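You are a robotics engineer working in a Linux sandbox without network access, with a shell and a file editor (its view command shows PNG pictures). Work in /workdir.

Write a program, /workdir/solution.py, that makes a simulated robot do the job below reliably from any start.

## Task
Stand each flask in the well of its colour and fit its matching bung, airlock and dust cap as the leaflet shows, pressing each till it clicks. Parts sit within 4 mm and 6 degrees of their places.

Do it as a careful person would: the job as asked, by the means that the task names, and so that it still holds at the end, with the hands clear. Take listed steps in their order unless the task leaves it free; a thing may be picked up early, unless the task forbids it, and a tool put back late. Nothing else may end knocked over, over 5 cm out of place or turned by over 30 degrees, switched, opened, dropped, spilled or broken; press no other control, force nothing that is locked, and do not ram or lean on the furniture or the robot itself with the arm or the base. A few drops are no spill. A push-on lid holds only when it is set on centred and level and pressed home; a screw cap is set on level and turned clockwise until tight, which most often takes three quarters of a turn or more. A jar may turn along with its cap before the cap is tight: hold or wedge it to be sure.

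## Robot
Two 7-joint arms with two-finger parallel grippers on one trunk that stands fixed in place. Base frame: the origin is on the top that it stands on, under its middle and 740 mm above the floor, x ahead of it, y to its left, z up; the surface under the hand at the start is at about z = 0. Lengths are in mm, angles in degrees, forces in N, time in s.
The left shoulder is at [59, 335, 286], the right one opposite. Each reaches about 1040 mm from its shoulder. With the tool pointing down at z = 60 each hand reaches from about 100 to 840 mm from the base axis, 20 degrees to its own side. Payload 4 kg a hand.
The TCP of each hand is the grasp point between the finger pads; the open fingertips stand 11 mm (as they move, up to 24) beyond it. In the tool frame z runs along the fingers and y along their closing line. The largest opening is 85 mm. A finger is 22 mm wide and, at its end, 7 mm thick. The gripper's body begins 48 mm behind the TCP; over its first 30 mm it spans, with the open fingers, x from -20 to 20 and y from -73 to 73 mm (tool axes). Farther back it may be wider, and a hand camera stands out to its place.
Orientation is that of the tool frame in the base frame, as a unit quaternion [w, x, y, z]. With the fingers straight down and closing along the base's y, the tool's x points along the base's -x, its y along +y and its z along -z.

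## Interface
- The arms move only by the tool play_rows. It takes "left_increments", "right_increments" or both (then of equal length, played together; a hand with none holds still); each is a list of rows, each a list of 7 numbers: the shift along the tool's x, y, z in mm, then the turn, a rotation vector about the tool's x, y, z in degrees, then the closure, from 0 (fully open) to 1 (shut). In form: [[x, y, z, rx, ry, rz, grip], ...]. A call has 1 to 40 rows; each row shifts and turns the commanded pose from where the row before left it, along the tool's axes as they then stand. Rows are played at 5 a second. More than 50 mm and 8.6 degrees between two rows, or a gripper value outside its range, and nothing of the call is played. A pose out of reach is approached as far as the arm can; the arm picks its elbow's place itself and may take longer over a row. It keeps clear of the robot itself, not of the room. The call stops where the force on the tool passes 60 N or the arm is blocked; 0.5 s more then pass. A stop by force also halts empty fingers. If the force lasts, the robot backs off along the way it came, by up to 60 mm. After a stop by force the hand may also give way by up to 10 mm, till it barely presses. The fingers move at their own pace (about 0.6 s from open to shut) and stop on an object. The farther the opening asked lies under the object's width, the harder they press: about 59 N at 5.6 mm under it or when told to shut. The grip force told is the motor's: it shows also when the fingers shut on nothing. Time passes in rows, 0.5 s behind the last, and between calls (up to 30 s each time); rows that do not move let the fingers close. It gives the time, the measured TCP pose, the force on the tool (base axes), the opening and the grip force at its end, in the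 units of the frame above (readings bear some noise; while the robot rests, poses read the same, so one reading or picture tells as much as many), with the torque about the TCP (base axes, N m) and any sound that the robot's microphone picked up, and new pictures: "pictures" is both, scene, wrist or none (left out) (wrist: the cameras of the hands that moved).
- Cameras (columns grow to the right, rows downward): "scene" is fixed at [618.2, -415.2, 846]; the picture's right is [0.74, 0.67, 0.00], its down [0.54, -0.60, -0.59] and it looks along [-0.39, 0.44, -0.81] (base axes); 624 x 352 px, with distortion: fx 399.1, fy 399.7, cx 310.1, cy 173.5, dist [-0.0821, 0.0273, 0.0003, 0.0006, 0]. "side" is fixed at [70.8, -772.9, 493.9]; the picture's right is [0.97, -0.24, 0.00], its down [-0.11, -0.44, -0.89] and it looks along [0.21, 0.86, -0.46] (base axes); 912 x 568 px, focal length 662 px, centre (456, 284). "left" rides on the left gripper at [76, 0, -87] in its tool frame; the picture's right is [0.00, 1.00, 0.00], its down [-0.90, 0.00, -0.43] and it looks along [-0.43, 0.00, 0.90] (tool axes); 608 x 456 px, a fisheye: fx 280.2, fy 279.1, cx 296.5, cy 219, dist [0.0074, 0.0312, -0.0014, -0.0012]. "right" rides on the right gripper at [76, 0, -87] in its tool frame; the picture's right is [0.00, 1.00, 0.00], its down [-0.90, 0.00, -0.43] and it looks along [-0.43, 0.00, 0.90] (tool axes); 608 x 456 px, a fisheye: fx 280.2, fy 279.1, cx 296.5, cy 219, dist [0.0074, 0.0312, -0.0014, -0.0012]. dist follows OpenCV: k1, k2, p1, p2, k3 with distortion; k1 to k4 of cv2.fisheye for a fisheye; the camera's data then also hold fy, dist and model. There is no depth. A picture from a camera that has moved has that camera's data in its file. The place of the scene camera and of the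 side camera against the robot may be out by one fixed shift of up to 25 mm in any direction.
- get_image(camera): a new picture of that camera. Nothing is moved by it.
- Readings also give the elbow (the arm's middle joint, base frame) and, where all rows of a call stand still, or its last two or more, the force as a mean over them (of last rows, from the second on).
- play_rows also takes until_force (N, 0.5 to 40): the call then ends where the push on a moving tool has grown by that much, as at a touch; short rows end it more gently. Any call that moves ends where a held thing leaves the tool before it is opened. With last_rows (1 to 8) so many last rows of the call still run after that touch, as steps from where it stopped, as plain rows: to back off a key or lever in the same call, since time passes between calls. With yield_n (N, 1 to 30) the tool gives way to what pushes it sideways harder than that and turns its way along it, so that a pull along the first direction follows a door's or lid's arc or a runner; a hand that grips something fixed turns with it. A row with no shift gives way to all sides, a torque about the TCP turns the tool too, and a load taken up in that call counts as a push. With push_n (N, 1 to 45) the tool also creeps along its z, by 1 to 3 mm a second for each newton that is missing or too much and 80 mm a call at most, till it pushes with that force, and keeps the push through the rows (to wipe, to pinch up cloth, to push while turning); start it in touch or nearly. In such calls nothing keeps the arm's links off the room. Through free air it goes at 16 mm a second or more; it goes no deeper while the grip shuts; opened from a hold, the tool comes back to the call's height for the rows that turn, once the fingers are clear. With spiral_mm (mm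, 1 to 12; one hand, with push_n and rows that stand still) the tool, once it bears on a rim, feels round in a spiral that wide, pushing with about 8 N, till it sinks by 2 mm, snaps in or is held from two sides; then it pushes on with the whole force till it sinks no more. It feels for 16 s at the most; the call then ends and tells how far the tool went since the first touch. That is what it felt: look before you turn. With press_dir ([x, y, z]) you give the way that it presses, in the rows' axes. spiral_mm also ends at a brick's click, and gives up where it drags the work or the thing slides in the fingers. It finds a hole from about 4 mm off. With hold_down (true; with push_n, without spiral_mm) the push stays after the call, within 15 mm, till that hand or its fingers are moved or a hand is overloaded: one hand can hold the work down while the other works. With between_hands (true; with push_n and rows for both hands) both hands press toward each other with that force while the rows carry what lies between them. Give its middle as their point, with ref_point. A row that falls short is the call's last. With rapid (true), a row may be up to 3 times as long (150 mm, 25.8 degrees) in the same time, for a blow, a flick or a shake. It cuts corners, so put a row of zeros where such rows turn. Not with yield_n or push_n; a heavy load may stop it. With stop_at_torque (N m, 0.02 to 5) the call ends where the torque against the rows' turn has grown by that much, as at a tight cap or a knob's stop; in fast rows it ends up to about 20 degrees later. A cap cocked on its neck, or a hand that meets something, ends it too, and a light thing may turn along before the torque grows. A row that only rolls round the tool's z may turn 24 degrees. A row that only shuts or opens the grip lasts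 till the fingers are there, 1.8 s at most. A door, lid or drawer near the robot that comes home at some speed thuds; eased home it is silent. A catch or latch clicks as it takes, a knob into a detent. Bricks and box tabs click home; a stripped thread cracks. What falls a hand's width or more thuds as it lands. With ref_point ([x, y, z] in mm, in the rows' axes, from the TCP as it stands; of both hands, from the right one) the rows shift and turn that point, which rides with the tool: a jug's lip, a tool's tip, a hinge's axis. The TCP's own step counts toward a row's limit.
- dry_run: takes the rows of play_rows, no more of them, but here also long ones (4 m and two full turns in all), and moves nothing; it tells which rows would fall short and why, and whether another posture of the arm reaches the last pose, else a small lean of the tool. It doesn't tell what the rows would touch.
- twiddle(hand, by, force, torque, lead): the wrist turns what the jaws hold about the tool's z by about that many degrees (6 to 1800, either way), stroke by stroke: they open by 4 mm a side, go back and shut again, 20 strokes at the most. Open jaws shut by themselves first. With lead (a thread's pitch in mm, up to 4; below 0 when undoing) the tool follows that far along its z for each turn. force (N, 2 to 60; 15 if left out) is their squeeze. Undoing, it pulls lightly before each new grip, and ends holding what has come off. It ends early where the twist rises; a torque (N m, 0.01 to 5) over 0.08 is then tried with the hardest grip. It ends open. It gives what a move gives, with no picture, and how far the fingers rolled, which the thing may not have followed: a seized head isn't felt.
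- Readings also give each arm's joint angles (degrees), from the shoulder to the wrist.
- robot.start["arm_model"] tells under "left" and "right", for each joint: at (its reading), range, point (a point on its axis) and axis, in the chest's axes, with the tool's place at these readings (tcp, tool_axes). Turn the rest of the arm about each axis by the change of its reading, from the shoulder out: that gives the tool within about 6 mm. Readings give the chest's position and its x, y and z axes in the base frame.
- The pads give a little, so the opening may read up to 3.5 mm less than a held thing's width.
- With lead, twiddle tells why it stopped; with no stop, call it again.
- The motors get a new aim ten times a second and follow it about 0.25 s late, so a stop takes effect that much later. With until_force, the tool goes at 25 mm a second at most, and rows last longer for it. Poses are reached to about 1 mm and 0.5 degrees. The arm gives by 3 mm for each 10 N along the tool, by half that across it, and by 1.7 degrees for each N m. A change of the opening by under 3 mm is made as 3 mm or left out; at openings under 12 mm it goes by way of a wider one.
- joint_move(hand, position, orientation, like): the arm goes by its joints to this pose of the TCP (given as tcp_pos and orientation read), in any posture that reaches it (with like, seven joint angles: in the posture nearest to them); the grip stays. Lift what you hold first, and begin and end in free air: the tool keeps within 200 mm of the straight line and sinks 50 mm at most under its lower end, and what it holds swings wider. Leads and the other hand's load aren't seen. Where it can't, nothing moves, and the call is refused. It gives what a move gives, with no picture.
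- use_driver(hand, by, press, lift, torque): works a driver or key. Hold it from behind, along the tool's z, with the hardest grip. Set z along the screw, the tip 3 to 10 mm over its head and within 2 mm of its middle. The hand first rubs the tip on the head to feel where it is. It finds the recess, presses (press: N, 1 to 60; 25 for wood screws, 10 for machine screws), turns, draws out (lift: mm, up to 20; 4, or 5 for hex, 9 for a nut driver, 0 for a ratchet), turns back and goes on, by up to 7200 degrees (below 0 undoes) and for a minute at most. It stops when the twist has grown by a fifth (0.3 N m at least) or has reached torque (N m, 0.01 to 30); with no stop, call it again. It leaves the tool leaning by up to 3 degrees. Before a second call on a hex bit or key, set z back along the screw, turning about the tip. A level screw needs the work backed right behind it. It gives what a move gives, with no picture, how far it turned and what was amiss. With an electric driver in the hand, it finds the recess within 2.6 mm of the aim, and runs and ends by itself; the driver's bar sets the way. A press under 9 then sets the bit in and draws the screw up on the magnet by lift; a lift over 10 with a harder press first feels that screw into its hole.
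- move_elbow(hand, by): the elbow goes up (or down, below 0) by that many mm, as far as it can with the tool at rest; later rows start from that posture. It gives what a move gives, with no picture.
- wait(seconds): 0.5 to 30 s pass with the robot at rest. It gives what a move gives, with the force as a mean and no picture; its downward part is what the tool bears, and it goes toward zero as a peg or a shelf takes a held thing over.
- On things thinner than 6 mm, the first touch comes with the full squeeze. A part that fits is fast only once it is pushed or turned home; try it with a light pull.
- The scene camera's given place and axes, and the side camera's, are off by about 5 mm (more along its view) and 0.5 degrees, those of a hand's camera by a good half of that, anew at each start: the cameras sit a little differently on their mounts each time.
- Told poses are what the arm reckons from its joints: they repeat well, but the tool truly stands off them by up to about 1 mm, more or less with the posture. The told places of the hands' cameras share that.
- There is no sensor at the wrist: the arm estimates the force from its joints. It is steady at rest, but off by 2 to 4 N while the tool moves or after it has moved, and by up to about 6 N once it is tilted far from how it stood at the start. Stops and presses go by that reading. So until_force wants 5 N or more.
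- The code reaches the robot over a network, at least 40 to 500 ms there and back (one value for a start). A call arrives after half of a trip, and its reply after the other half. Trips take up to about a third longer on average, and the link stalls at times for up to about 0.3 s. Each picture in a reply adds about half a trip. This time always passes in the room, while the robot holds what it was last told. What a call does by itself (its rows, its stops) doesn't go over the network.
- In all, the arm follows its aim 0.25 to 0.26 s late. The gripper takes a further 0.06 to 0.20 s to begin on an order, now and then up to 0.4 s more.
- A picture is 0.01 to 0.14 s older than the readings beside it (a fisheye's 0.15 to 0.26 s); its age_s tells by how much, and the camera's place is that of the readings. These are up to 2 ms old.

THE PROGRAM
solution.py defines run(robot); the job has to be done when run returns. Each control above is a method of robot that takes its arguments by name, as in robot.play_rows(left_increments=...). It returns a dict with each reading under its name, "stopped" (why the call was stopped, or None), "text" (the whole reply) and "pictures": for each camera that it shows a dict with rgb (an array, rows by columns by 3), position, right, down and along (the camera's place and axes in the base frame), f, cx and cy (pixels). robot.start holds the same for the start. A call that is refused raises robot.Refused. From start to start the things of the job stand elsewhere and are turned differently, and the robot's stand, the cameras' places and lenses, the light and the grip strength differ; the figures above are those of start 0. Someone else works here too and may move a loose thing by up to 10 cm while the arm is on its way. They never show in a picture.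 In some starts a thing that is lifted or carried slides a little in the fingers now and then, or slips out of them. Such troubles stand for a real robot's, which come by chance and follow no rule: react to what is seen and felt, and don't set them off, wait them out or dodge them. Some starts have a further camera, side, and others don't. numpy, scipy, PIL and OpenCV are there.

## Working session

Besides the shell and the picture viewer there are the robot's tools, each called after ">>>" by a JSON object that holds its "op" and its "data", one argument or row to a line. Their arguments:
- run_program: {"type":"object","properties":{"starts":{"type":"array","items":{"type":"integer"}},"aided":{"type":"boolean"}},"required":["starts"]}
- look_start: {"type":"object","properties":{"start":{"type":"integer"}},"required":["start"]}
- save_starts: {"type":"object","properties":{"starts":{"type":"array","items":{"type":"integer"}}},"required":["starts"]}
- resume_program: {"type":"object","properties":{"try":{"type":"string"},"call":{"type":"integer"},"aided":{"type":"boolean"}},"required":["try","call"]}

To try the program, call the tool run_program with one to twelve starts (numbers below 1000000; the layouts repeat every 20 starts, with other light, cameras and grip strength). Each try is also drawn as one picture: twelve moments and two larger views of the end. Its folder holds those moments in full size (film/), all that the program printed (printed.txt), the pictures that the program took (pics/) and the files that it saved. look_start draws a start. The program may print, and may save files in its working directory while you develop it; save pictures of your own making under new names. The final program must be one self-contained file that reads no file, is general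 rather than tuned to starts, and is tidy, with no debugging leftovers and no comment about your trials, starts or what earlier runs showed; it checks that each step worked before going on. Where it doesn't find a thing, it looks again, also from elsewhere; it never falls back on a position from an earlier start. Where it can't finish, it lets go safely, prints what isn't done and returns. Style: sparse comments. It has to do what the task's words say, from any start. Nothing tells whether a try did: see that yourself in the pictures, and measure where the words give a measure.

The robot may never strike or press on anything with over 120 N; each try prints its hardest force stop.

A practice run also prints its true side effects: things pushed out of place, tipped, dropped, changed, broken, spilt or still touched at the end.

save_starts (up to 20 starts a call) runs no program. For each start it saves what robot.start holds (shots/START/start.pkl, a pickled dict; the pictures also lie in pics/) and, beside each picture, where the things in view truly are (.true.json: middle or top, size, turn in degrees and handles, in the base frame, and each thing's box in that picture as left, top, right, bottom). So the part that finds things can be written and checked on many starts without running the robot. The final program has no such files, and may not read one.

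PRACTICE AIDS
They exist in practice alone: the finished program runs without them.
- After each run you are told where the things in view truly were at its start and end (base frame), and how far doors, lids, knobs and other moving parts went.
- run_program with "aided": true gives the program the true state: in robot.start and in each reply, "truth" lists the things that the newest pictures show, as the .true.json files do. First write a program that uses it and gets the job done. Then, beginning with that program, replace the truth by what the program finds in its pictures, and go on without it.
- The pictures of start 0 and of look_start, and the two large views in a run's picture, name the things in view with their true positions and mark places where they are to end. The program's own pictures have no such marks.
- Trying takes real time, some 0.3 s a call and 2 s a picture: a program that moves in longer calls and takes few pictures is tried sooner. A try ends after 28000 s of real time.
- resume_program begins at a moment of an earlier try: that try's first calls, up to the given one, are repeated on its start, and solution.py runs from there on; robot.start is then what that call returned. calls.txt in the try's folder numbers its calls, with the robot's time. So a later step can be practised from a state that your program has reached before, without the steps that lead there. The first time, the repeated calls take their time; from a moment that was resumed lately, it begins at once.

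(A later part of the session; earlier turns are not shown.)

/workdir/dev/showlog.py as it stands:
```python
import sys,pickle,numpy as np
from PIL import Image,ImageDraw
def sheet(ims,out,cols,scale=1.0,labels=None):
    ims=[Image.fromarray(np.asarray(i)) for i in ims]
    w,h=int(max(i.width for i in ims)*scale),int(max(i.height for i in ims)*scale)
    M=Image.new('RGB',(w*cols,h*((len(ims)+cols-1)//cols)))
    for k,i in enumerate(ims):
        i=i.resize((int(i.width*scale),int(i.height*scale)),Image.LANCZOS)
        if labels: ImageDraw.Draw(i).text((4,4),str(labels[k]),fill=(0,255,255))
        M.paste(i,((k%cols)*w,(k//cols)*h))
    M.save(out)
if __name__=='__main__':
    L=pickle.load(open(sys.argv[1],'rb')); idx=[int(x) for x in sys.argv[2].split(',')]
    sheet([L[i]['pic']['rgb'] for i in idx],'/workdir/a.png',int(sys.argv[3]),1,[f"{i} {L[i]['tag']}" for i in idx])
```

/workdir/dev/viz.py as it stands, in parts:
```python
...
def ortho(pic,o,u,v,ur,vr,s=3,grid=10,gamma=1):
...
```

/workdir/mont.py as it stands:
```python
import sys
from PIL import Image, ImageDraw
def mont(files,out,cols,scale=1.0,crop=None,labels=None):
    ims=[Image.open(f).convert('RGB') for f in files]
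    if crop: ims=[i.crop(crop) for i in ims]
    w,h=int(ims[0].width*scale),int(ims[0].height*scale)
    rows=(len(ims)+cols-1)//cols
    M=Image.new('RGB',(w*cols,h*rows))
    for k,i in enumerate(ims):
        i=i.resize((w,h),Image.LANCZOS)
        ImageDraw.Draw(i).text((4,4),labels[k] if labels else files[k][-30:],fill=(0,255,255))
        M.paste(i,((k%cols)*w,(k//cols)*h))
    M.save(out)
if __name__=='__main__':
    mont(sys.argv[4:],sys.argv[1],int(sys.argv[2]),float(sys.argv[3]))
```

```bash
cd /workdir; wc -l src/*.py dev/*.py; cat src/10_geometry.py
```

```text
  135 src/10_geometry.py
  183 src/20_robot_model.py
   94 src/50_hand.py
   44 dev/basic.py
   15 dev/e1.py
   23 dev/e2.py
   19 dev/e3.py
   44 dev/e4.py
   18 dev/e5.py
   18 dev/exp.py
   20 dev/kin0.py
   14 dev/showlog.py
   25 dev/t.py
   30 dev/viz.py
  682 total
"""Stands three flasks in their wells and fits each with its bung, airlock and dust cap.

Lengths are in mm, forces in N; angles are in degrees unless a name says otherwise.
"""
import itertools
from dataclasses import dataclass, field, replace

import cv2
import numpy as np
from scipy import ndimage
from scipy.spatial.transform import Rotation

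UP = np.array([0.0, 0.0, 1.0])


# ---------------------------------------------------------------- geometry

def norm(v):
    return np.sqrt(np.einsum("...i,...i", v, v))


def unit(v):
    v = np.asarray(v, float)
    return v / np.maximum(norm(v), 1e-12)[..., None]


def turn(axis, degrees):
    """Rotation matrices about the x (0), y (1) or z (2) axis."""
    a = np.radians(np.asarray(degrees, float))
    i, j = (axis + 1) % 3, (axis + 2) % 3
    m = np.zeros(a.shape + (3, 3))
    m[..., axis, axis] = 1
    m[..., i, i] = m[..., j, j] = np.cos(a)
    m[..., j, i] = np.sin(a)
    m[..., i, j] = -np.sin(a)
    return m


def rotvec(radians):
    return Rotation.from_rotvec(radians).as_matrix()


def apply(rot, v):
    return np.einsum("...ij,...j->...i", rot, v)


def transposed(rot):
    return np.swapaxes(rot, -1, -2)


def heading(yaw, tilt=90.0):
    return (turn(2, yaw) @ turn(1, tilt))[..., 2]


def angle_between(a, b):
    return np.degrees(np.arccos(np.clip(np.einsum("...i,...i", unit(a), unit(b)), -1, 1)))


def frame_along(axis):
    """The least turn that takes z to the axis."""
    side = np.cross(UP, axis)
    side = unit(side) if norm(side) > 1e-6 else np.array([1.0, 0, 0])
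    return rotvec(side * np.radians(angle_between(UP, axis)))


def tool_down(yaw=0.0, lean=0.0):
    """Fingers down; at yaw 0 the camera is on the robot's side, and a lean points the fingers away from it."""
    return turn(2, yaw) @ turn(1, 180.0 - np.asarray(lean, float))


def grid(*ranges):
    return np.stack(np.meshgrid(*ranges, indexing="ij"), -1).reshape(-1, len(ranges)).astype(float)


def box_distance(excess):
    return norm(np.maximum(excess, 0)) + np.minimum(excess.max(-1), 0)


class Box:
    def __init__(self, centre, half, rot=np.eye(3)):
        self.centre, self.half, self.rot = np.array(centre, float), np.array(half, float), rot
        self.reach = norm(self.half)

    def distance(self, points):
        return box_distance(np.abs((points - self.centre) @ self.rot) - self.half)


class Wedge(Box):
    """A box less what lies above its diagonal, which rises along its own y."""

    def distance(self, points):
        local = (points - self.centre) @ self.rot
        above = local @ unit([0, -self.half[2], self.half[1]])
        return np.maximum(box_distance(np.abs(local) - self.half), above)


class Cylinder:
    def __init__(self, start, end, radius):
        start, end = np.array(start, float), np.array(end, float)
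        self.centre, self.axis = (start + end) / 2, unit(end - start)
        self.half, self.radius = norm(end - start) / 2, radius
        self.reach = np.hypot(self.half, radius)

    def distance(self, points):
        offset = points - self.centre
        along = offset @ self.axis
        across = np.sqrt(np.maximum(np.einsum("...i,...i", offset, offset) - along ** 2, 0)) - self.radius
        along = np.abs(along) - self.half
        return np.hypot(np.maximum(along, 0), np.maximum(across, 0)) + np.minimum(np.maximum(along, across), 0)


class Balls:
    def __init__(self, centres, radii):
        self.centres, self.radii = centres, radii
        self.centre = centres.mean(0)
        self.reach = (norm(centres - self.centre) + radii).max()

    def distance(self, points):
        square = (points ** 2).sum(-1)[..., None] - 2 * points @ self.centres.T + (self.centres ** 2).sum(-1)
        return (np.sqrt(np.maximum(square, 0)) - self.radii).min(-1)


def clearance(solids, centres, radii, most=40.0):
    """Least gap of each set of balls (..., n, 3) to the solids and the table, capped at most."""
    gaps = np.minimum(centres[..., 2] - radii, most).reshape(-1)
    points = centres.reshape(-1, 3)
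    radii = np.broadcast_to(radii, centres.shape[:-1]).reshape(-1)
    square = np.einsum("ij,ij->i", points, points)
    for solid in solids:
        away = square - 2 * points @ solid.centre + solid.centre @ solid.centre
        near = np.flatnonzero(away < (solid.reach + radii + most) ** 2)
        gaps[near] = np.minimum(gaps[near], solid.distance(points[near]) - radii[near])
    return gaps.reshape(centres.shape[:-1]).min(-1)
```

```bash
cd /workdir; cat src/20_robot_model.py; cat src/50_hand.py; cat dev/e5.py
```

```text
# ---------------------------------------------------------------- the robot's body

PAD_LENGTH, PAD_HALF_WIDTH, FULL_OPENING = 37.5, 11.0, 85.0
CAMERA_IN_TOOL = np.array([76.0, 0.0, -87.0])
MAST = [
    Cylinder([0, 0, 0], [0, 0, 46], 47),
    Box([0, 0, 62], [42, 32, 18]),
    Box([-5, 0, 93], [80, 25, 13]),
    Cylinder([-5, 0, 90], [-260, 0, 900], 27),
]


def fingertip_reach(opening):
    """How far the fingertips stand beyond the TCP."""
    return np.sqrt(57.5 ** 2 - (np.asarray(opening) / 2 - 5.7) ** 2) - 33.0


def finger_balls(opening):
    """Both fingers with their links, as balls (x, y, z, radius) in the tool frame."""
    face, tip = opening / 2, fingertip_reach(opening)
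    balls = []
    for x in (-10, -3.5, 3.5, 10):
        balls += [(x, face + 1, tip - z, 1) for z in (1, 7, 14, 21, 28, 36)] + [(x, face + 6, tip - z, 1) for z in (1, 7)]
    balls += [(x, face + 10.5, tip - z, 3) for x in (-5, 0, 5) for z in (9, 15, 21, 27, 34)]
    knuckle, root = np.array([face + 26, tip - 51]), np.array([55 + 7 * min(1, opening / 60), -63.5 - 0.28 * opening])
    for x in (-6.5, 6.5):
        balls += [(x, face + 9, tip - 42, 7), (x, face + 17, tip - 48, 7)]
        balls += [(x, *(knuckle + share * (root - knuckle)), 7.5) for share in (0, 0.25, 0.5, 0.75, 1)]
    for x, share in itertools.product((-12, 12), (0.0, 0.3, 0.6)):
        balls.append((x, face + 7 + share * (6 - face), tip - 45 - share * (tip + 32), 7.5))
    balls = np.array(balls, float)
    return np.vstack([balls, balls * [1, -1, 1, 1]])


BODY_BALLS = np.array(
    [(0, y, -64, 18) for y in (-20, 0, 20)] + [(0, y, -84, 21) for y in (-24, 0, 24)]
    + [(20 * np.cos(a), 20 * np.sin(a), -111, 19) for a in np.arange(8) * np.pi / 4]
    + [(0, 0, z, 41) for z in (-135, -165, -195, -225)] + [(0, 0, -265, 52), (0, 0, -310, 60)]
    + [(-44, y, z, 15) for y in (-7, 7) for z in (-89, -109)]
    + [(82, 0, -97, 21), (54, 0, -113, 12)] + [(x, y, -151, 20) for x, y in ((66, -30), (66, 0), (66, 30), (44, -22), (44, 22))],
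    float)


def tool_balls(opening):
    return np.vstack([finger_balls(opening), BODY_BALLS])


def rough_tool_balls(opening):
    tip = fingertip_reach(opening)
    finger = [(opening / 2 + 5, tip - 9, 15), (opening / 2 + 6, tip - 28, 15), (opening / 2 + 17, tip - 50, 22), (50, -72, 27)]
    return np.vstack([BODY_BALLS, [(0, side * y, z, radius) for side in (-1, 1) for y, z, radius in finger]])


def placed(balls, position, rot):
    """Centres of balls that ride with poses (...,), as (..., n, 3)."""
    return position[..., None, :] + balls[:, :3] @ transposed(rot)


class Arm:
    """Kinematics of one arm. A posture is seven joint angles; the third one picks the elbow's place."""

    LINK_RADII = np.array([56, 54, 54, 58, 68, 52, 48, 48], float)

    def __init__(self, model, chest):
        points = np.vstack([model["point"], model["tcp"]]) + chest
        axes = unit(model["axis"])
        for i, angle in enumerate(model["at"]):
            back = rotvec(-np.radians(angle) * axes[i])
            points[i + 1:] = points[i] + (points[i + 1:] - points[i]) @ back.T
            axes[i + 1:] = axes[i + 1:] @ back.T
        self.sign = np.sign(axes[:, 1] + axes[:, 2])
        self.low, self.high = np.array(model["range"]).T
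        self.shoulder = np.array([*points[0, :2], points[1, 2]])
        self.upper = np.array([0, points[2, 1] - points[0, 1], points[3, 2] - points[1, 2]])
        self.fore = np.array([0, points[4, 1] - points[2, 1], points[5, 2] - points[3, 2]])
        self.hand = points[7, 2] - points[5, 2]
        self.side = np.sign(self.shoulder[1])
        foot = self.shoulder * [1, 1, 0]
        self.column = [Cylinder(foot, foot + 240 * UP, 47.5), Balls(self.shoulder[None], np.array([70.0]))]

    def forward(self, posture):
        """TCP, tool axes, elbow and wrist."""
        q = np.moveaxis(np.asarray(posture) * self.sign, -1, 0)
        rot = turn(2, q[0]) @ turn(1, q[1])
        elbow = self.shoulder + apply(rot, self.upper)
        rot = rot @ turn(2, q[2]) @ turn(1, q[3])
        wrist = elbow + apply(rot, self.fore)
        rot = rot @ turn(2, q[4]) @ turn(1, q[5]) @ turn(2, q[6] + 180)
        return wrist + self.hand * rot[..., 2], rot, elbow, wrist

    def inverse(self, position, rot, swivel, flip):
        """Postures with the elbow up; flip (+1 or -1) is the side to which the wrist bends. NaN out of reach."""
        goal = position - self.hand * rot[..., 2] - self.shoulder
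        q3 = np.radians(swivel * self.sign[2])
        (_, o1, l1), (_, o2, l2) = self.upper, self.fore
        a, b = 2 * l1 * l2, 2 * o1 * l2 * np.sin(q3)
        c = norm(goal) ** 2 - o1 ** 2 - o2 ** 2 - l1 ** 2 - l2 ** 2 - 2 * o1 * o2 * np.cos(q3)
        with np.errstate(invalid="ignore"):
            q3, q4 = np.broadcast_arrays(np.degrees(q3), np.degrees(np.arctan2(b, a) + np.arccos(c / np.hypot(a, b))))
            bend = turn(2, q3) @ turn(1, q4)
            v = self.upper + apply(bend, self.fore)
            ahead = np.sqrt(goal[..., 0] ** 2 + goal[..., 1] ** 2 - v[..., 1] ** 2)
        q1 = np.degrees(np.arctan2(goal[..., 1], goal[..., 0]) - np.arctan2(v[..., 1], ahead))
        q2 = np.degrees(np.arctan2(ahead, goal[..., 2]) - np.arctan2(v[..., 0], v[..., 2]))
        w = transposed(turn(2, q1) @ turn(1, q2) @ bend) @ rot
        q5 = np.degrees(np.arctan2(flip * w[..., 1, 2], flip * w[..., 0, 2]))
        q6 = flip * np.degrees(np.arccos(np.clip(w[..., 2, 2], -1, 1)))
        q7 = np.degrees(np.arctan2(flip * w[..., 2, 1], -flip * w[..., 2, 0])) - 180
        posture = np.stack(np.broadcast_arrays(q1, q2, q3, q4, q5, q6, q7), -1) * self.sign
        return (posture + 180) % 360 - 180

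    def slack(self, posture):
        """How far a posture is from the nearest joint's end."""
        return np.nan_to_num(np.minimum(posture - self.low, self.high - posture).min(-1), nan=-999)

    def link_centres(self, elbow, wrist):
        upper = [self.shoulder + s * (elbow - self.shoulder) for s in (0.25, 0.45, 0.65, 0.83, 1.0)]
        return np.stack(upper + [elbow + s * (wrist - elbow) for s in (0.28, 0.52, 0.76)], -2)

    def solids(self, posture, opening):
        position, rot, elbow, wrist = self.forward(posture)
        balls = rough_tool_balls(opening)
        return [Balls(self.link_centres(elbow, wrist), self.LINK_RADII), Balls(placed(balls, position, rot), balls[:, 3])]

    def gap(self, posture, solids, balls):
        """Least gap of the arm, and of the balls that ride with its tool, to the solids and to the arm itself."""
        position, rot, elbow, wrist = self.forward(posture)
        tool, links = placed(balls, position, rot), self.link_centres(elbow, wrist)
        to_upper_arm = norm(tool[..., None, :] - links[..., None, :4, :]) - self.LINK_RADII[:4] - balls[:, 3:]
        return np.min([clearance(solids + self.column, tool, balls[:, 3]),
                       clearance(solids, links, self.LINK_RADII) - 10,
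                       to_upper_arm.min((-1, -2))], axis=0)

    def postures(self, position, rot):
        """All tried ways to reach poses (...,), as (..., ways, 7)."""
        swivel, flip = grid(np.arange(-75, 76, 15), (1, -1)).T
        return self.inverse(position[..., None, :], rot[..., None, :, :], swivel, flip)

    def strain(self, posture):
        """A cost for awkward postures: near a joint's end, with a straight wrist or with the elbow far out."""
        slack = self.slack(posture)
        cost = np.maximum(25 - slack, 0) * 3 + np.maximum(25 - np.abs(posture[..., 5]), 0) * 2 + np.abs(posture[..., 2]) * 0.3
        return np.where(slack > 5, cost, np.inf)

    def raised(self, posture, height):
        position, rot = self.forward(posture)[:2]
        return self.inverse(position + np.multiply.outer(height, UP), rot, posture[2], np.sign(posture[5]))

    def route(self, start, goal, solids, balls, margin=14.0):
        """Postures to pass on a clear way from start to goal, or None."""
        ends = self.gap(np.array([start, goal]), solids, balls)

        def clear(a, b):
            steps = np.linspace(a, b, int(np.abs(b - a).max() / 2) + 2)
            near_ends = [gap - 1 + 0.5 * np.abs(steps - end).max(-1) for gap, end in zip(ends, (start, goal))]
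            needed = np.minimum(np.minimum(*near_ends), margin)
            return all((self.gap(steps[part], solids, balls) >= needed[part]).all()
                       for part in (slice(2, None, 5), slice(None)) if len(steps[part]))

        def exits(end):
            return [end] + [q for q in self.raised(end, np.array([60.0, 130, 220])) if self.slack(q) > 3
                            and np.abs(q - end).max() < 70 and clear(end, q)]

        def duration(path):
            return sum(np.abs(b - a).max() + 15 for a, b in zip(path, path[1:]))

        if clear(start, goal):
            return [goal]
        pairs = sorted(itertools.product(exits(start), exits(goal)), key=lambda pair: duration([start, *pair, goal]))
        paths = [[a, b] for a, b in pairs]
        random = np.random.default_rng(0)
        for spread in np.linspace(10, 50, 240):
            a, b = pairs[random.integers(len(pairs))]
            via = a + (b - a) * random.uniform(0, 1, 7) + random.normal(0, spread, 7) * [1, 0.6, 0.6, 0.6, 1, 1, 0.5]
            if self.slack(via) > 8 and via[1] < 70:
                paths.append([a, via, b])
        for path in paths:
            if self.gap(np.array(path[1:-1] or [goal]), solids, balls)[0] >= (margin if len(path) > 2 else -np.inf) \
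                    and all(clear(a, b) for a, b in zip(path, path[1:])):
                return [q for q in path if q is not start and q is not goal] + [goal]
        return None


# ---------------------------------------------------------------- moving a hand

class Setback(Exception):
    """A step did not work out; the job goes on from a fresh look."""


class Hand:
    def __init__(self, link, name):
        self.link, self.name = link, name
        self.arm = Arm(link.start["arm_model"][name], np.array(link.start["chest position"]))
        self.closure = 0.0
        self.held = None
        self.mount = np.zeros(6)

    def reading(self, key):
        return np.array(self.link.reply[f"{self.name}_{key}"], float)

    position = property(lambda self: self.reading("tcp_pos"))
    posture = property(lambda self: self.reading("joint angles"))
    force = property(lambda self: self.reading("force"))
    opening = property(lambda self: float(self.reading("opening")))
    rot = property(lambda self: Rotation.from_quat(np.roll(self.reading("orientation"), -1)).as_matrix())

    def balls(self):
        balls = rough_tool_balls(self.opening)
        return balls if self.held is None else np.vstack([balls, self.held.balls()])

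    def play(self, rows, **options):
        rows = [[float(v) for v in (*row, self.closure)] for row in rows]
        return self.link.call("play_rows", **{f"{self.name}_increments": rows}, **options)

    def rows(self, shift, rot=None, step=25.0):
        """Rows for a straight shift (base axes) during which the tool turns to rot."""
        now = self.rot
        twist = np.zeros(3) if rot is None else Rotation.from_matrix(now.T @ rot).as_rotvec()
        count = int(np.clip(np.ceil(max(norm(shift) / step, np.degrees(norm(twist)) / 5)), 1, 38))
        return [[*(shift @ now @ rotvec(twist * i / count) / count), *np.degrees(twist / count)] for i in range(count)]

    def shift(self, shift, rot=None, step=25.0, **options):
        return self.play(self.rows(np.asarray(shift, float), rot, step) + [np.zeros(6)], **options)

    def grip(self, opening):
        self.closure = float(np.clip(1 - opening / FULL_OPENING, 0, 1))
        return self.play(np.zeros((2, 6)))

    def hops(self, start, goal):
        """Splits a joint move until the tool stays near the straight line in each piece."""
        track = self.arm.forward(np.linspace(start, goal, 11))[0]
        if norm(track - np.linspace(track[0], track[-1], 11)).max() < 110 and track[:, 2].min() > min(track[[0, -1], 2]) - 30:
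            return [goal]
        middle = (start + goal) / 2
        return self.hops(start, middle) + self.hops(middle, goal)

    def follow(self, path):
        for via in path:
            for posture in self.hops(self.posture, via):
                position, rot = self.arm.forward(posture)[:2]
                reply = self.link.call("joint_move", hand=self.name, position=position.tolist(), like=posture.tolist(),
                                       orientation=np.roll(Rotation.from_matrix(rot).as_quat(), 1).tolist())
                if reply["stopped"] or norm(self.position - position) > 8:
                    raise Setback(f"the {self.name} arm did not get there: {reply['stopped']}")

    def travel(self, posture, solids):
        path = self.arm.route(self.posture, posture, solids, self.balls())
        if path is None:
            raise Setback(f"no clear way for the {self.name} arm")
        self.follow(path)

    def best_posture(self, position, rot, solids):
        ways = self.arm.postures(np.asarray(position, float), rot)
        cost = self.arm.strain(ways) + np.abs(ways - self.posture).max(-1) * 0.5
        for i in np.argsort(cost)[:np.isfinite(cost).sum()]:
            if self.arm.gap(ways[i], solids, self.balls()) > 15:
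                return ways[i]
        return None

    def parked(self):
        return np.array([20.0 * self.arm.side * self.arm.sign[0], -25, 0, 70, 0, 100, np.clip(self.posture[6], -100, 100)])


class Link:
    """The robot with its newest readings."""

    def __init__(self, robot):
        self.robot, self.start, self.reply = robot, robot.start, robot.start

    def call(self, control, **arguments):
        try:
            self.reply = getattr(self.robot, control)(**arguments)
        except self.robot.Refused as refusal:
            raise Setback(f"{control} was refused: {refusal}") from refusal
        return self.reply


import pickle,time
SURVEY=[(400,280,260,0),(300,330,250,90),(200,250,250,180),(330,40,230,270),(330,40,230,150),(330,40,230,30)]
def run(robot):
    link=Link(robot); H=[Hand(link,n) for n in ('left','right')]; log=[]
    room=MAST+[Box([600,0,135],[150,400,135])]; room=MAST+[Wedge([560,0,135],[450,110,140],turn(2,-90)),Box([300,0,70],[300,600,70])]
    def solids(h):
        o=H[1-H.index(h)]; return room+o.arm.column+o.arm.solids(o.posture,o.opening)
    H[0].travel(H[0].parked(),solids(H[0]))
    for h in H[::-1]:
        s=h.arm.side
        for x,y,z,yaw in SURVEY:
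            q=h.best_posture([x,s*y+30,z],tool_down(s*yaw),solids(h)); t=time.time()
            if q is None: print('none',h.name,x,y,yaw); continue
            h.travel(q,solids(h)); r=robot.get_image(camera=h.name)
            log.append(dict(tag='',cam=h.name,pic=r['pictures'][h.name],truth=r.get('truth'),r={k:v for k,v in link.reply.items() if k not in('pictures','truth')}))
            if 0: print(h.name,np.round(q),link.reply['time_s'],round(time.time()-t,1))
        if h is H[1]: h.travel(h.parked(),solids(h))
    pickle.dump(log,open('log.pkl','wb'))
```

```bash
cd /workdir; ls runs/008_start23 runs/008_start23/film; cat runs/008_start23/calls.txt; cat runs/008_start23/printed.txt; echo ----; cat runs/008_start27/calls.txt; cat runs/008_start27/printed.txt; cat truth.py; cat dev/viz.py
```

```text
runs/008_start23:
calls.txt
film
film.png
pics
printed.txt
solution.py

runs/008_start23/film:
00_0s.png
01_0s.png
02_0s.png
03_8s.png
04_8s.png
05_8s.png
06_8s.png
07_8s.png
08_8s.png
09_10s.png
10_10s.png
11_10s.png
1 3.4 s joint_move
2 4.7 s joint_move
3 7.6 s joint_move
4 10.5 s joint_move
Traceback (most recent call last):
  File "solution.py", line 426, in run
    h.travel(q,solids(h)); r=robot.get_image(camera=h.name)
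    ~~~~~~~~^^^^^^^^^^^^^
  File "solution.py", line 385, in travel
    self.follow(path)
    ~~~~~~~~~~~^^^^^^
  File "solution.py", line 379, in follow
    raise Setback(f"the {self.name} arm did not get there: {reply['stopped']}")
<run_path>.Setback: the right arm did not get there: None
----
Traceback (most recent call last):
  File "solution.py", line 407, in call
    self.reply = getattr(self.robot, control)(**arguments)
                 ~~~~~~~~~~~~~~~~~~~~~~~~~~~~^^^^^^^^^^^^^
Refused: it found no way there; nothing moved

The above exception was the direct cause of the following exception:

Traceback (most recent call last):
  File "solution.py", line 420, in run
    H[0].travel(H[0].parked(),solids(H[0]))
    ~~~~~~~~~~~^^^^^^^^^^^^^^^^^^^^^^^^^^^^
  File "solution.py", line 385, in travel
    self.follow(path)
    ~~~~~~~~~~~^^^^^^
  File "solution.py", line 376, in follow
    reply = self.link.call("joint_move", hand=self.name, position=position.tolist(), like=posture.tolist(),
  File "solution.py", line 409, in call
    raise Setback(f"{control} was refused: {refusal}") from refusal
<run_path>.Setback: joint_move was refused: it found no way there; nothing moved
import json,glob
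def truth(s):
    out=[]
    for c in ['scene','right','left','side']:
        try: t=json.load(open(f'/workdir/shots/{s}/pics/000_{c}.true.json'))['things']
        except FileNotFoundError: continue
        for a in t:
            if not any(a['name']==b['name'] and a.get('centre')==b.get('centre') for b in out): out.append(a)
    return out
if __name__=='__main__':
    import os,pickle
    for s in range(20):
        st=pickle.load(open(f'shots/{s}/start.pkl','rb'))
        print('== start',s,list(st['pictures']), st['left_tcp_pos'],st['right_tcp_pos'],st['chest position'], st['pictures']['scene']['position'], st['pictures']['scene']['rgb'].shape,st['pictures']['left']['rgb'].shape, st['pictures']['left']['f'])
        for a in sorted(truth(s),key=lambda a:a['name']):
            print('  ',a['name'][:14].ljust(14),*[int(x) for x in a.get('centre',[])],'|',*([int(x) for x in a.get('size',[])] if a['name'].split()[-1] not in ('flask','bung','airlock','cap','leaflet','stand') else []),int(a.get('yaw',999)),a.get('tilt'),{k:v for k,v in a.items() if k not in ('name','centre','size','yaw','tilt','box','foot_top_z')} or '')
import numpy as np, cv2, pickle
from showlog import sheet
def proj(pic,P):
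    q=(np.asarray(P,float)-pic['position'])@np.column_stack([pic['right'],pic['down'],pic['along']])
    x,y,z=q[...,0],q[...,1],q[...,2]
    if pic.get('model')=='fisheye':
        r=np.hypot(x,y); t=np.arctan2(r,z); k=pic['dist']
        s=t*(1+k[0]*t**2+k[1]*t**4+k[2]*t**6+k[3]*t**8)/np.maximum(r,1e-9)
        return np.stack([pic['f']*x*s+pic['cx'],pic['fy']*y*s+pic['cy']],-1)
    x,y=x/z,y/z
    if 'dist' in pic:
        k=pic['dist']; r2=x*x+y*y; s=1+k[0]*r2+k[1]*r2*r2
        x,y=x*s+2*k[2]*x*y+k[3]*(r2+2*x*x),y*s+k[2]*(r2+2*y*y)+2*k[3]*x*y
    return np.stack([pic['f']*x+pic['cx'],pic.get('fy',pic['f'])*y+pic['cy']],-1)
def ortho(pic,o,u,v,ur,vr,s=3,grid=10,gamma=1):
    U=np.arange(ur[0],ur[1],1/s);V=np.arange(vr[1],vr[0],-1/s)
    P=np.array(o)+U[None,:,None]*np.array(u)+V[:,None,None]*np.array(v)
    uv=proj(pic,P).astype(np.float32)
    im=cv2.remap(pic['rgb'],uv[...,0],uv[...,1],cv2.INTER_CUBIC)
    im=(255*(im/255)**gamma).astype(np.uint8)
    if grid:
        ov=im.copy()
        for a in range(int(np.ceil(ur[0]/grid))*grid,int(ur[1]),grid):
            x=int(round((a-ur[0])*s)); cv2.line(ov,(x,0),(x,im.shape[0]),(0,255,255),1)
        for a in range(int(np.ceil(vr[0]/grid))*grid,int(vr[1]),grid):
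            y=int(round((vr[1]-a)*s)); cv2.line(ov,(0,y),(im.shape[1],y),(0,255,255),1)
        im=cv2.addWeighted(im,.75,ov,.25,0)
        for a in range(int(np.ceil(ur[0]/grid/2))*grid*2,int(ur[1]),grid*2): cv2.putText(im,str(a),(int((a-ur[0])*s)-8,im.shape[0]-4),0,.35,(255,0,255),1)
        for a in range(int(np.ceil(vr[0]/grid/2))*grid*2,int(vr[1]),grid*2): cv2.putText(im,str(a),(0,int((vr[1]-a)*s)+3),0,.35,(255,0,255),1)
    return imcat: runs/008_start27/calls.txt: No such file or directory
```

View /workdir/runs/008_start23/film.png

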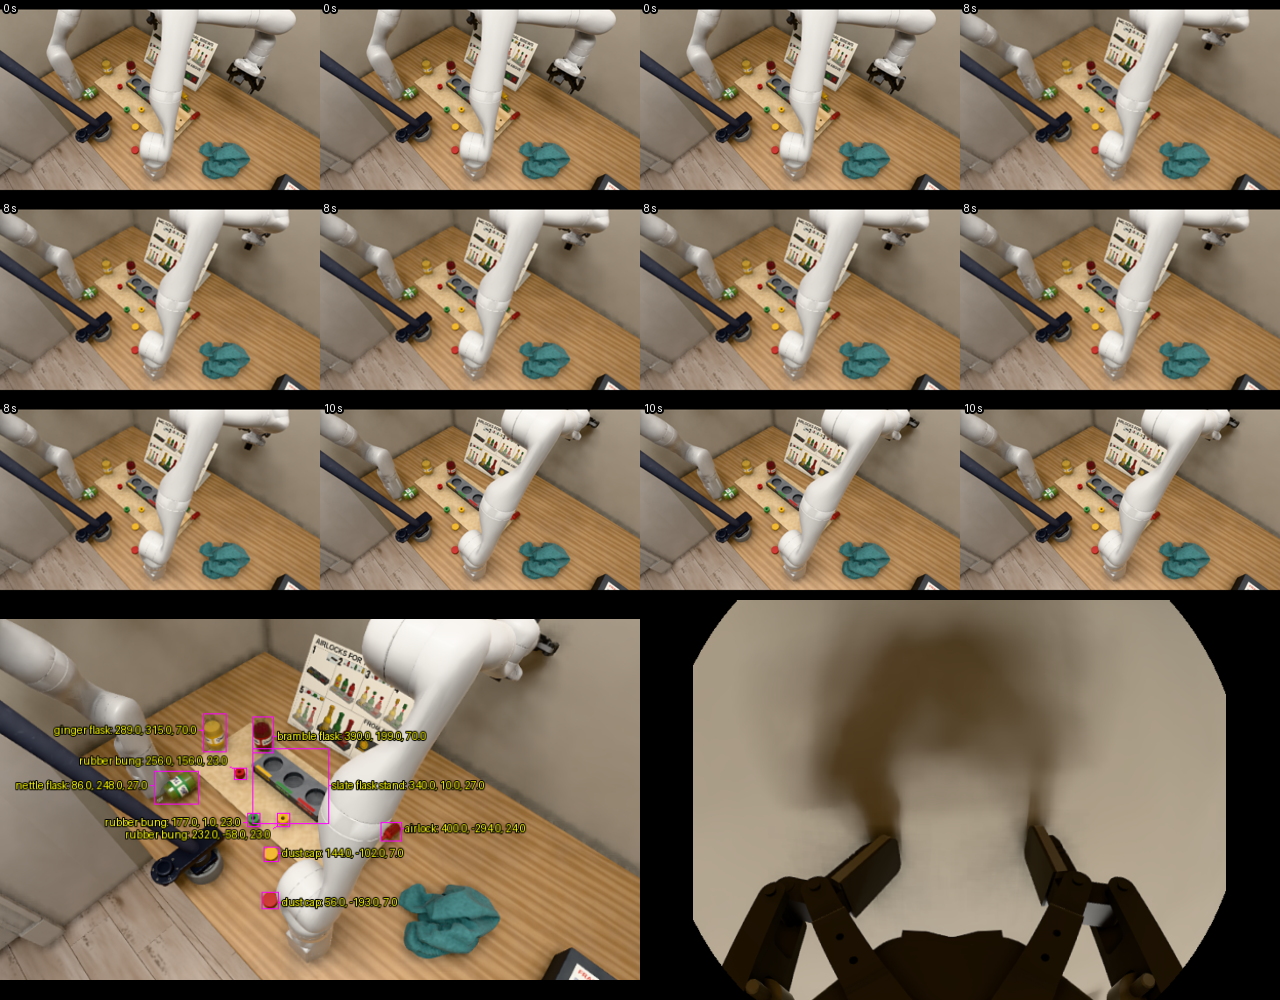

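```bash
cd /workdir; python3 -c "
import pickle,numpy as np
for s in range(20):
    st=pickle.load(open(f'shots/{s}/start.pkl','rb'))
    print(s,st['left_tcp_pos'],st['left_joint angles'],st['right_tcp_pos'],st['right_joint angles'], list(st['pictures']))
print(st['arm_model']['left']['range'],st['arm_model']['right']['range'])
print(st.keys())
"; python3 -c "
import json
t=json.load(open('/workdir/shots/3/pics/000_scene.true.json'));print(t.keys());print([a['name'] for a in t['things']])"
```

```text
0 [422.1, 182.3, 299.0] [-10.4, 16.8, -42.6, 93.0, 11.7, 74.7, 146.0] [357.8, -116.9, 361.7] [15.6, 8.7, -23.5, 87.7, 3.5, 84.4, 140.7] ['scene', 'right', 'left', 'side']
1 [437.0, 143.3, 353.0] [5.1, 17.3, -29.6, 79.8, 8.5, 85.1, 145.7] [488.1, -238.9, 292.7] [-28.1, 32.9, -67.2, 85.1, 30.4, 82.1, 140.0] ['scene', 'right', 'left', 'side']
2 [365.6, 87.2, 341.7] [23.9, 11.9, -18.0, 87.4, 3.6, 81.4, 137.9] [471.7, -271.1, 349.9] [-37.3, 33.8, -81.3, 80.4, 33.5, 93.2, 139.8] ['scene', 'right', 'left', 'side']
3 [456.7, 52.2, 365.2] [27.0, 24.6, -13.3, 65.1, 5.4, 90.9, 140.9] [511.4, -363.3, 286.5] [36.0, 30.6, 65.9, 86.0, -28.0, 81.6, -149.0] ['scene', 'right', 'left', 'side']
4 [476.5, 261.4, 326.5] [-34.2, 31.3, -72.8, 83.1, 29.8, 87.1, 142.4] [451.8, -86.6, 332.2] [16.4, 22.7, -23.9, 75.4, 9.1, 83.8, 140.3] ['scene', 'right', 'left', 'side']
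5 [450.4, 91.9, 267.2] [12.3, 24.9, -28.4, 85.4, 12.1, 72.8, 137.9] [454.6, -297.8, 283.3] [-45.0, 39.7, -87.4, 93.8, 39.8, 85.5, 134.5] ['scene', 'right', 'left', 'side']
6 [445.3, 114.9, 332.9] [9.4, 20.5, -28.9, 79.3, 9.8, 82.7, 142.0] [481.0, -253.7, 336.2] [-30.3, 28.6, -66.2, 80.6, 26.0, 87.1, 145.5] ['scene', 'right', 'left', 'side']
7 [434.8, 150.1, 343.0] [-4.6, 19.0, -42.7, 82.2, 12.8, 83.7, 142.1] [469.5, -274.2, 356.7] [-36.5, 28.9, -73.5, 79.9, 27.6, 91.0, 145.7] ['scene', 'right', 'left', 'side']
8 [363.3, 97.8, 355.7] [16.9, 11.1, -25.3, 86.3, 4.8, 83.7, 137.7] [505.9, -398.6, 330.0] [30.9, 27.7, 65.0, 80.1, -24.9, 87.4, -147.5] ['scene', 'right', 'left', 'side']
9 [502.4, 205.8, 286.8] [-18.6, 32.3, -57.7, 81.8, 27.1, 80.6, 140.7] [445.6, -113.9, 318.8] [6.1, 21.9, -34.3, 81.1, 12.3, 80.7, 139.5] ['scene', 'right', 'left', 'side']
10 [449.2, 99.3, 291.9] [10.7, 23.5, -29.9, 83.0, 11.8, 76.7, 138.7] [464.6, -281.4, 356.1] [-39.1, 29.1, -75.9, 81.0, 28.1, 91.1, 145.8] ['scene', 'right', 'left', 'side']
11 [402.8, 221.4, 309.6] [-14.7, 10.7, -38.3, 96.8, 6.8, 74.9, 155.2] [450.0, -94.3, 272.9] [11.2, 24.8, -29.9, 84.9, 12.6, 73.7, 137.6] ['scene', 'right', 'left', 'side']
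12 [437.6, 141.5, 345.1] [4.5, 17.7, -30.6, 81.0, 8.9, 83.7, 145.1] [438.1, -322.1, 308.9] [-51.6, 38.0, -92.2, 93.3, 38.0, 88.7, 137.8] ['scene', 'right', 'left', 'side']
13 [445.6, 114.8, 331.4] [10.5, 20.3, -27.2, 79.6, 9.2, 82.3, 142.6] [472.5, -268.2, 302.3] [-36.3, 32.6, -74.0, 87.5, 31.4, 83.5, 141.1] ['scene', 'right', 'left', 'side']
14 [459.0, -20.8, 366.5] [35.6, 31.9, -11.8, 52.8, 6.1, 95.8, 135.0] [347.2, -302.2, 366.5] [108.7, -32.3, 62.8, 100.2, 28.5, 95.2, 132.8] ['scene', 'right', 'left', 'side']
15 [354.5, 126.1, 366.1] [11.1, 7.6, -27.2, 88.4, 3.5, 84.9, 141.7] [417.4, -192.7, 323.8] [-16.8, 15.8, -49.1, 90.8, 12.1, 78.8, 146.6] ['scene', 'right', 'left', 'side']
16 [447.2, 106.4, 299.3] [7.4, 23.1, -33.6, 83.0, 12.8, 77.8, 138.5] [421.1, -344.4, 273.0] [119.1, -44.3, 78.8, 104.1, 43.3, 87.5, 133.0] ['scene', 'right', 'left', 'side']
17 [437.7, 140.3, 263.3] [1.1, 21.8, -35.8, 92.3, 13.4, 70.2, 140.6] [481.9, -251.0, 313.4] [-32.4, 33.9, -74.2, 83.7, 32.5, 86.5, 139.0] ['scene', 'right', 'left', 'side']
18 [449.6, 95.3, 283.9] [11.0, 24.1, -30.0, 83.7, 12.2, 75.3, 138.1] [472.2, -269.0, 316.1] [-34.1, 27.8, -66.5, 85.8, 25.5, 82.9, 147.0] ['scene', 'right', 'left', 'side']
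19 [418.1, 533.1, 317.1] [-0.4, 16.0, 39.3, 88.9, -10.2, 78.8, -139.4] [374.9, -32.7, 332.3] [41.0, 16.9, -3.1, 81.7, 0.9, 81.3, 135.9] ['scene', 'right', 'left', 'side']
[[-175.0, 175.0], [-126.0, 126.0], [-175.0, 175.0], [2.0, 145.0], [-175.0, 175.0], [-117.0, 117.0], [-175.0, 175.0]] [[-175.0, 175.0], [-126.0, 126.0], [-175.0, 175.0], [2.0, 145.0], [-175.0, 175.0], [-117.0, 117.0], [-175.0, 175.0]]
dict_keys(['stopped', 'text', 'time_s', 'left_tcp_pos', 'left_orientation', 'left_force', 'left_ft_torque', 'left_opening', 'left_gripper_force', 'left_joint angles', 'left_elbow', 'right_tcp_pos', 'right_orientation', 'right_force', 'right_ft_torque', 'right_opening', 'right_gripper_force', 'right_joint angles', 'right_elbow', 'chest position', 'chest axes', 'pictures', 'arm_model'])
dict_keys(['time_s', 'things'])
['slate flask stand', 'ginger flask', 'nettle flask', 'bramble flask', 'rubber bung', 'airlock', 'dust cap', 'rubber bung', 'airlock', 'dust cap', 'rubber bung', 'airlock', 'dust cap', 'airlock leaflet', 'teal t-shirt', 'airlock parts board']
```

```bash
cd /workdir; cat > dev/t.py <<'E'
import sys; sys.path.insert(0,'dev'); sys.path.insert(0,'.')
from viz import *
ims=[]
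for s in [0,3,8,9,14,19]:
    st=pickle.load(open(f'shots/{s}/start.pkl','rb'))
    ims.append(ortho(st['pictures']['scene'],[0,0,0],[0,-1,0],[1,0,0],(-1000,900),(-500,1000),s=0.33,grid=100))
sheet(ims,'a.png',3,1,[str(s) for s in [0,3,8,9,14,19]])
E
python3 dev/t.py; python3 mont.py b.png 2 0.8 shots/{0,3,14,19}/pics/000_side.png
```

```text
(no output)
```

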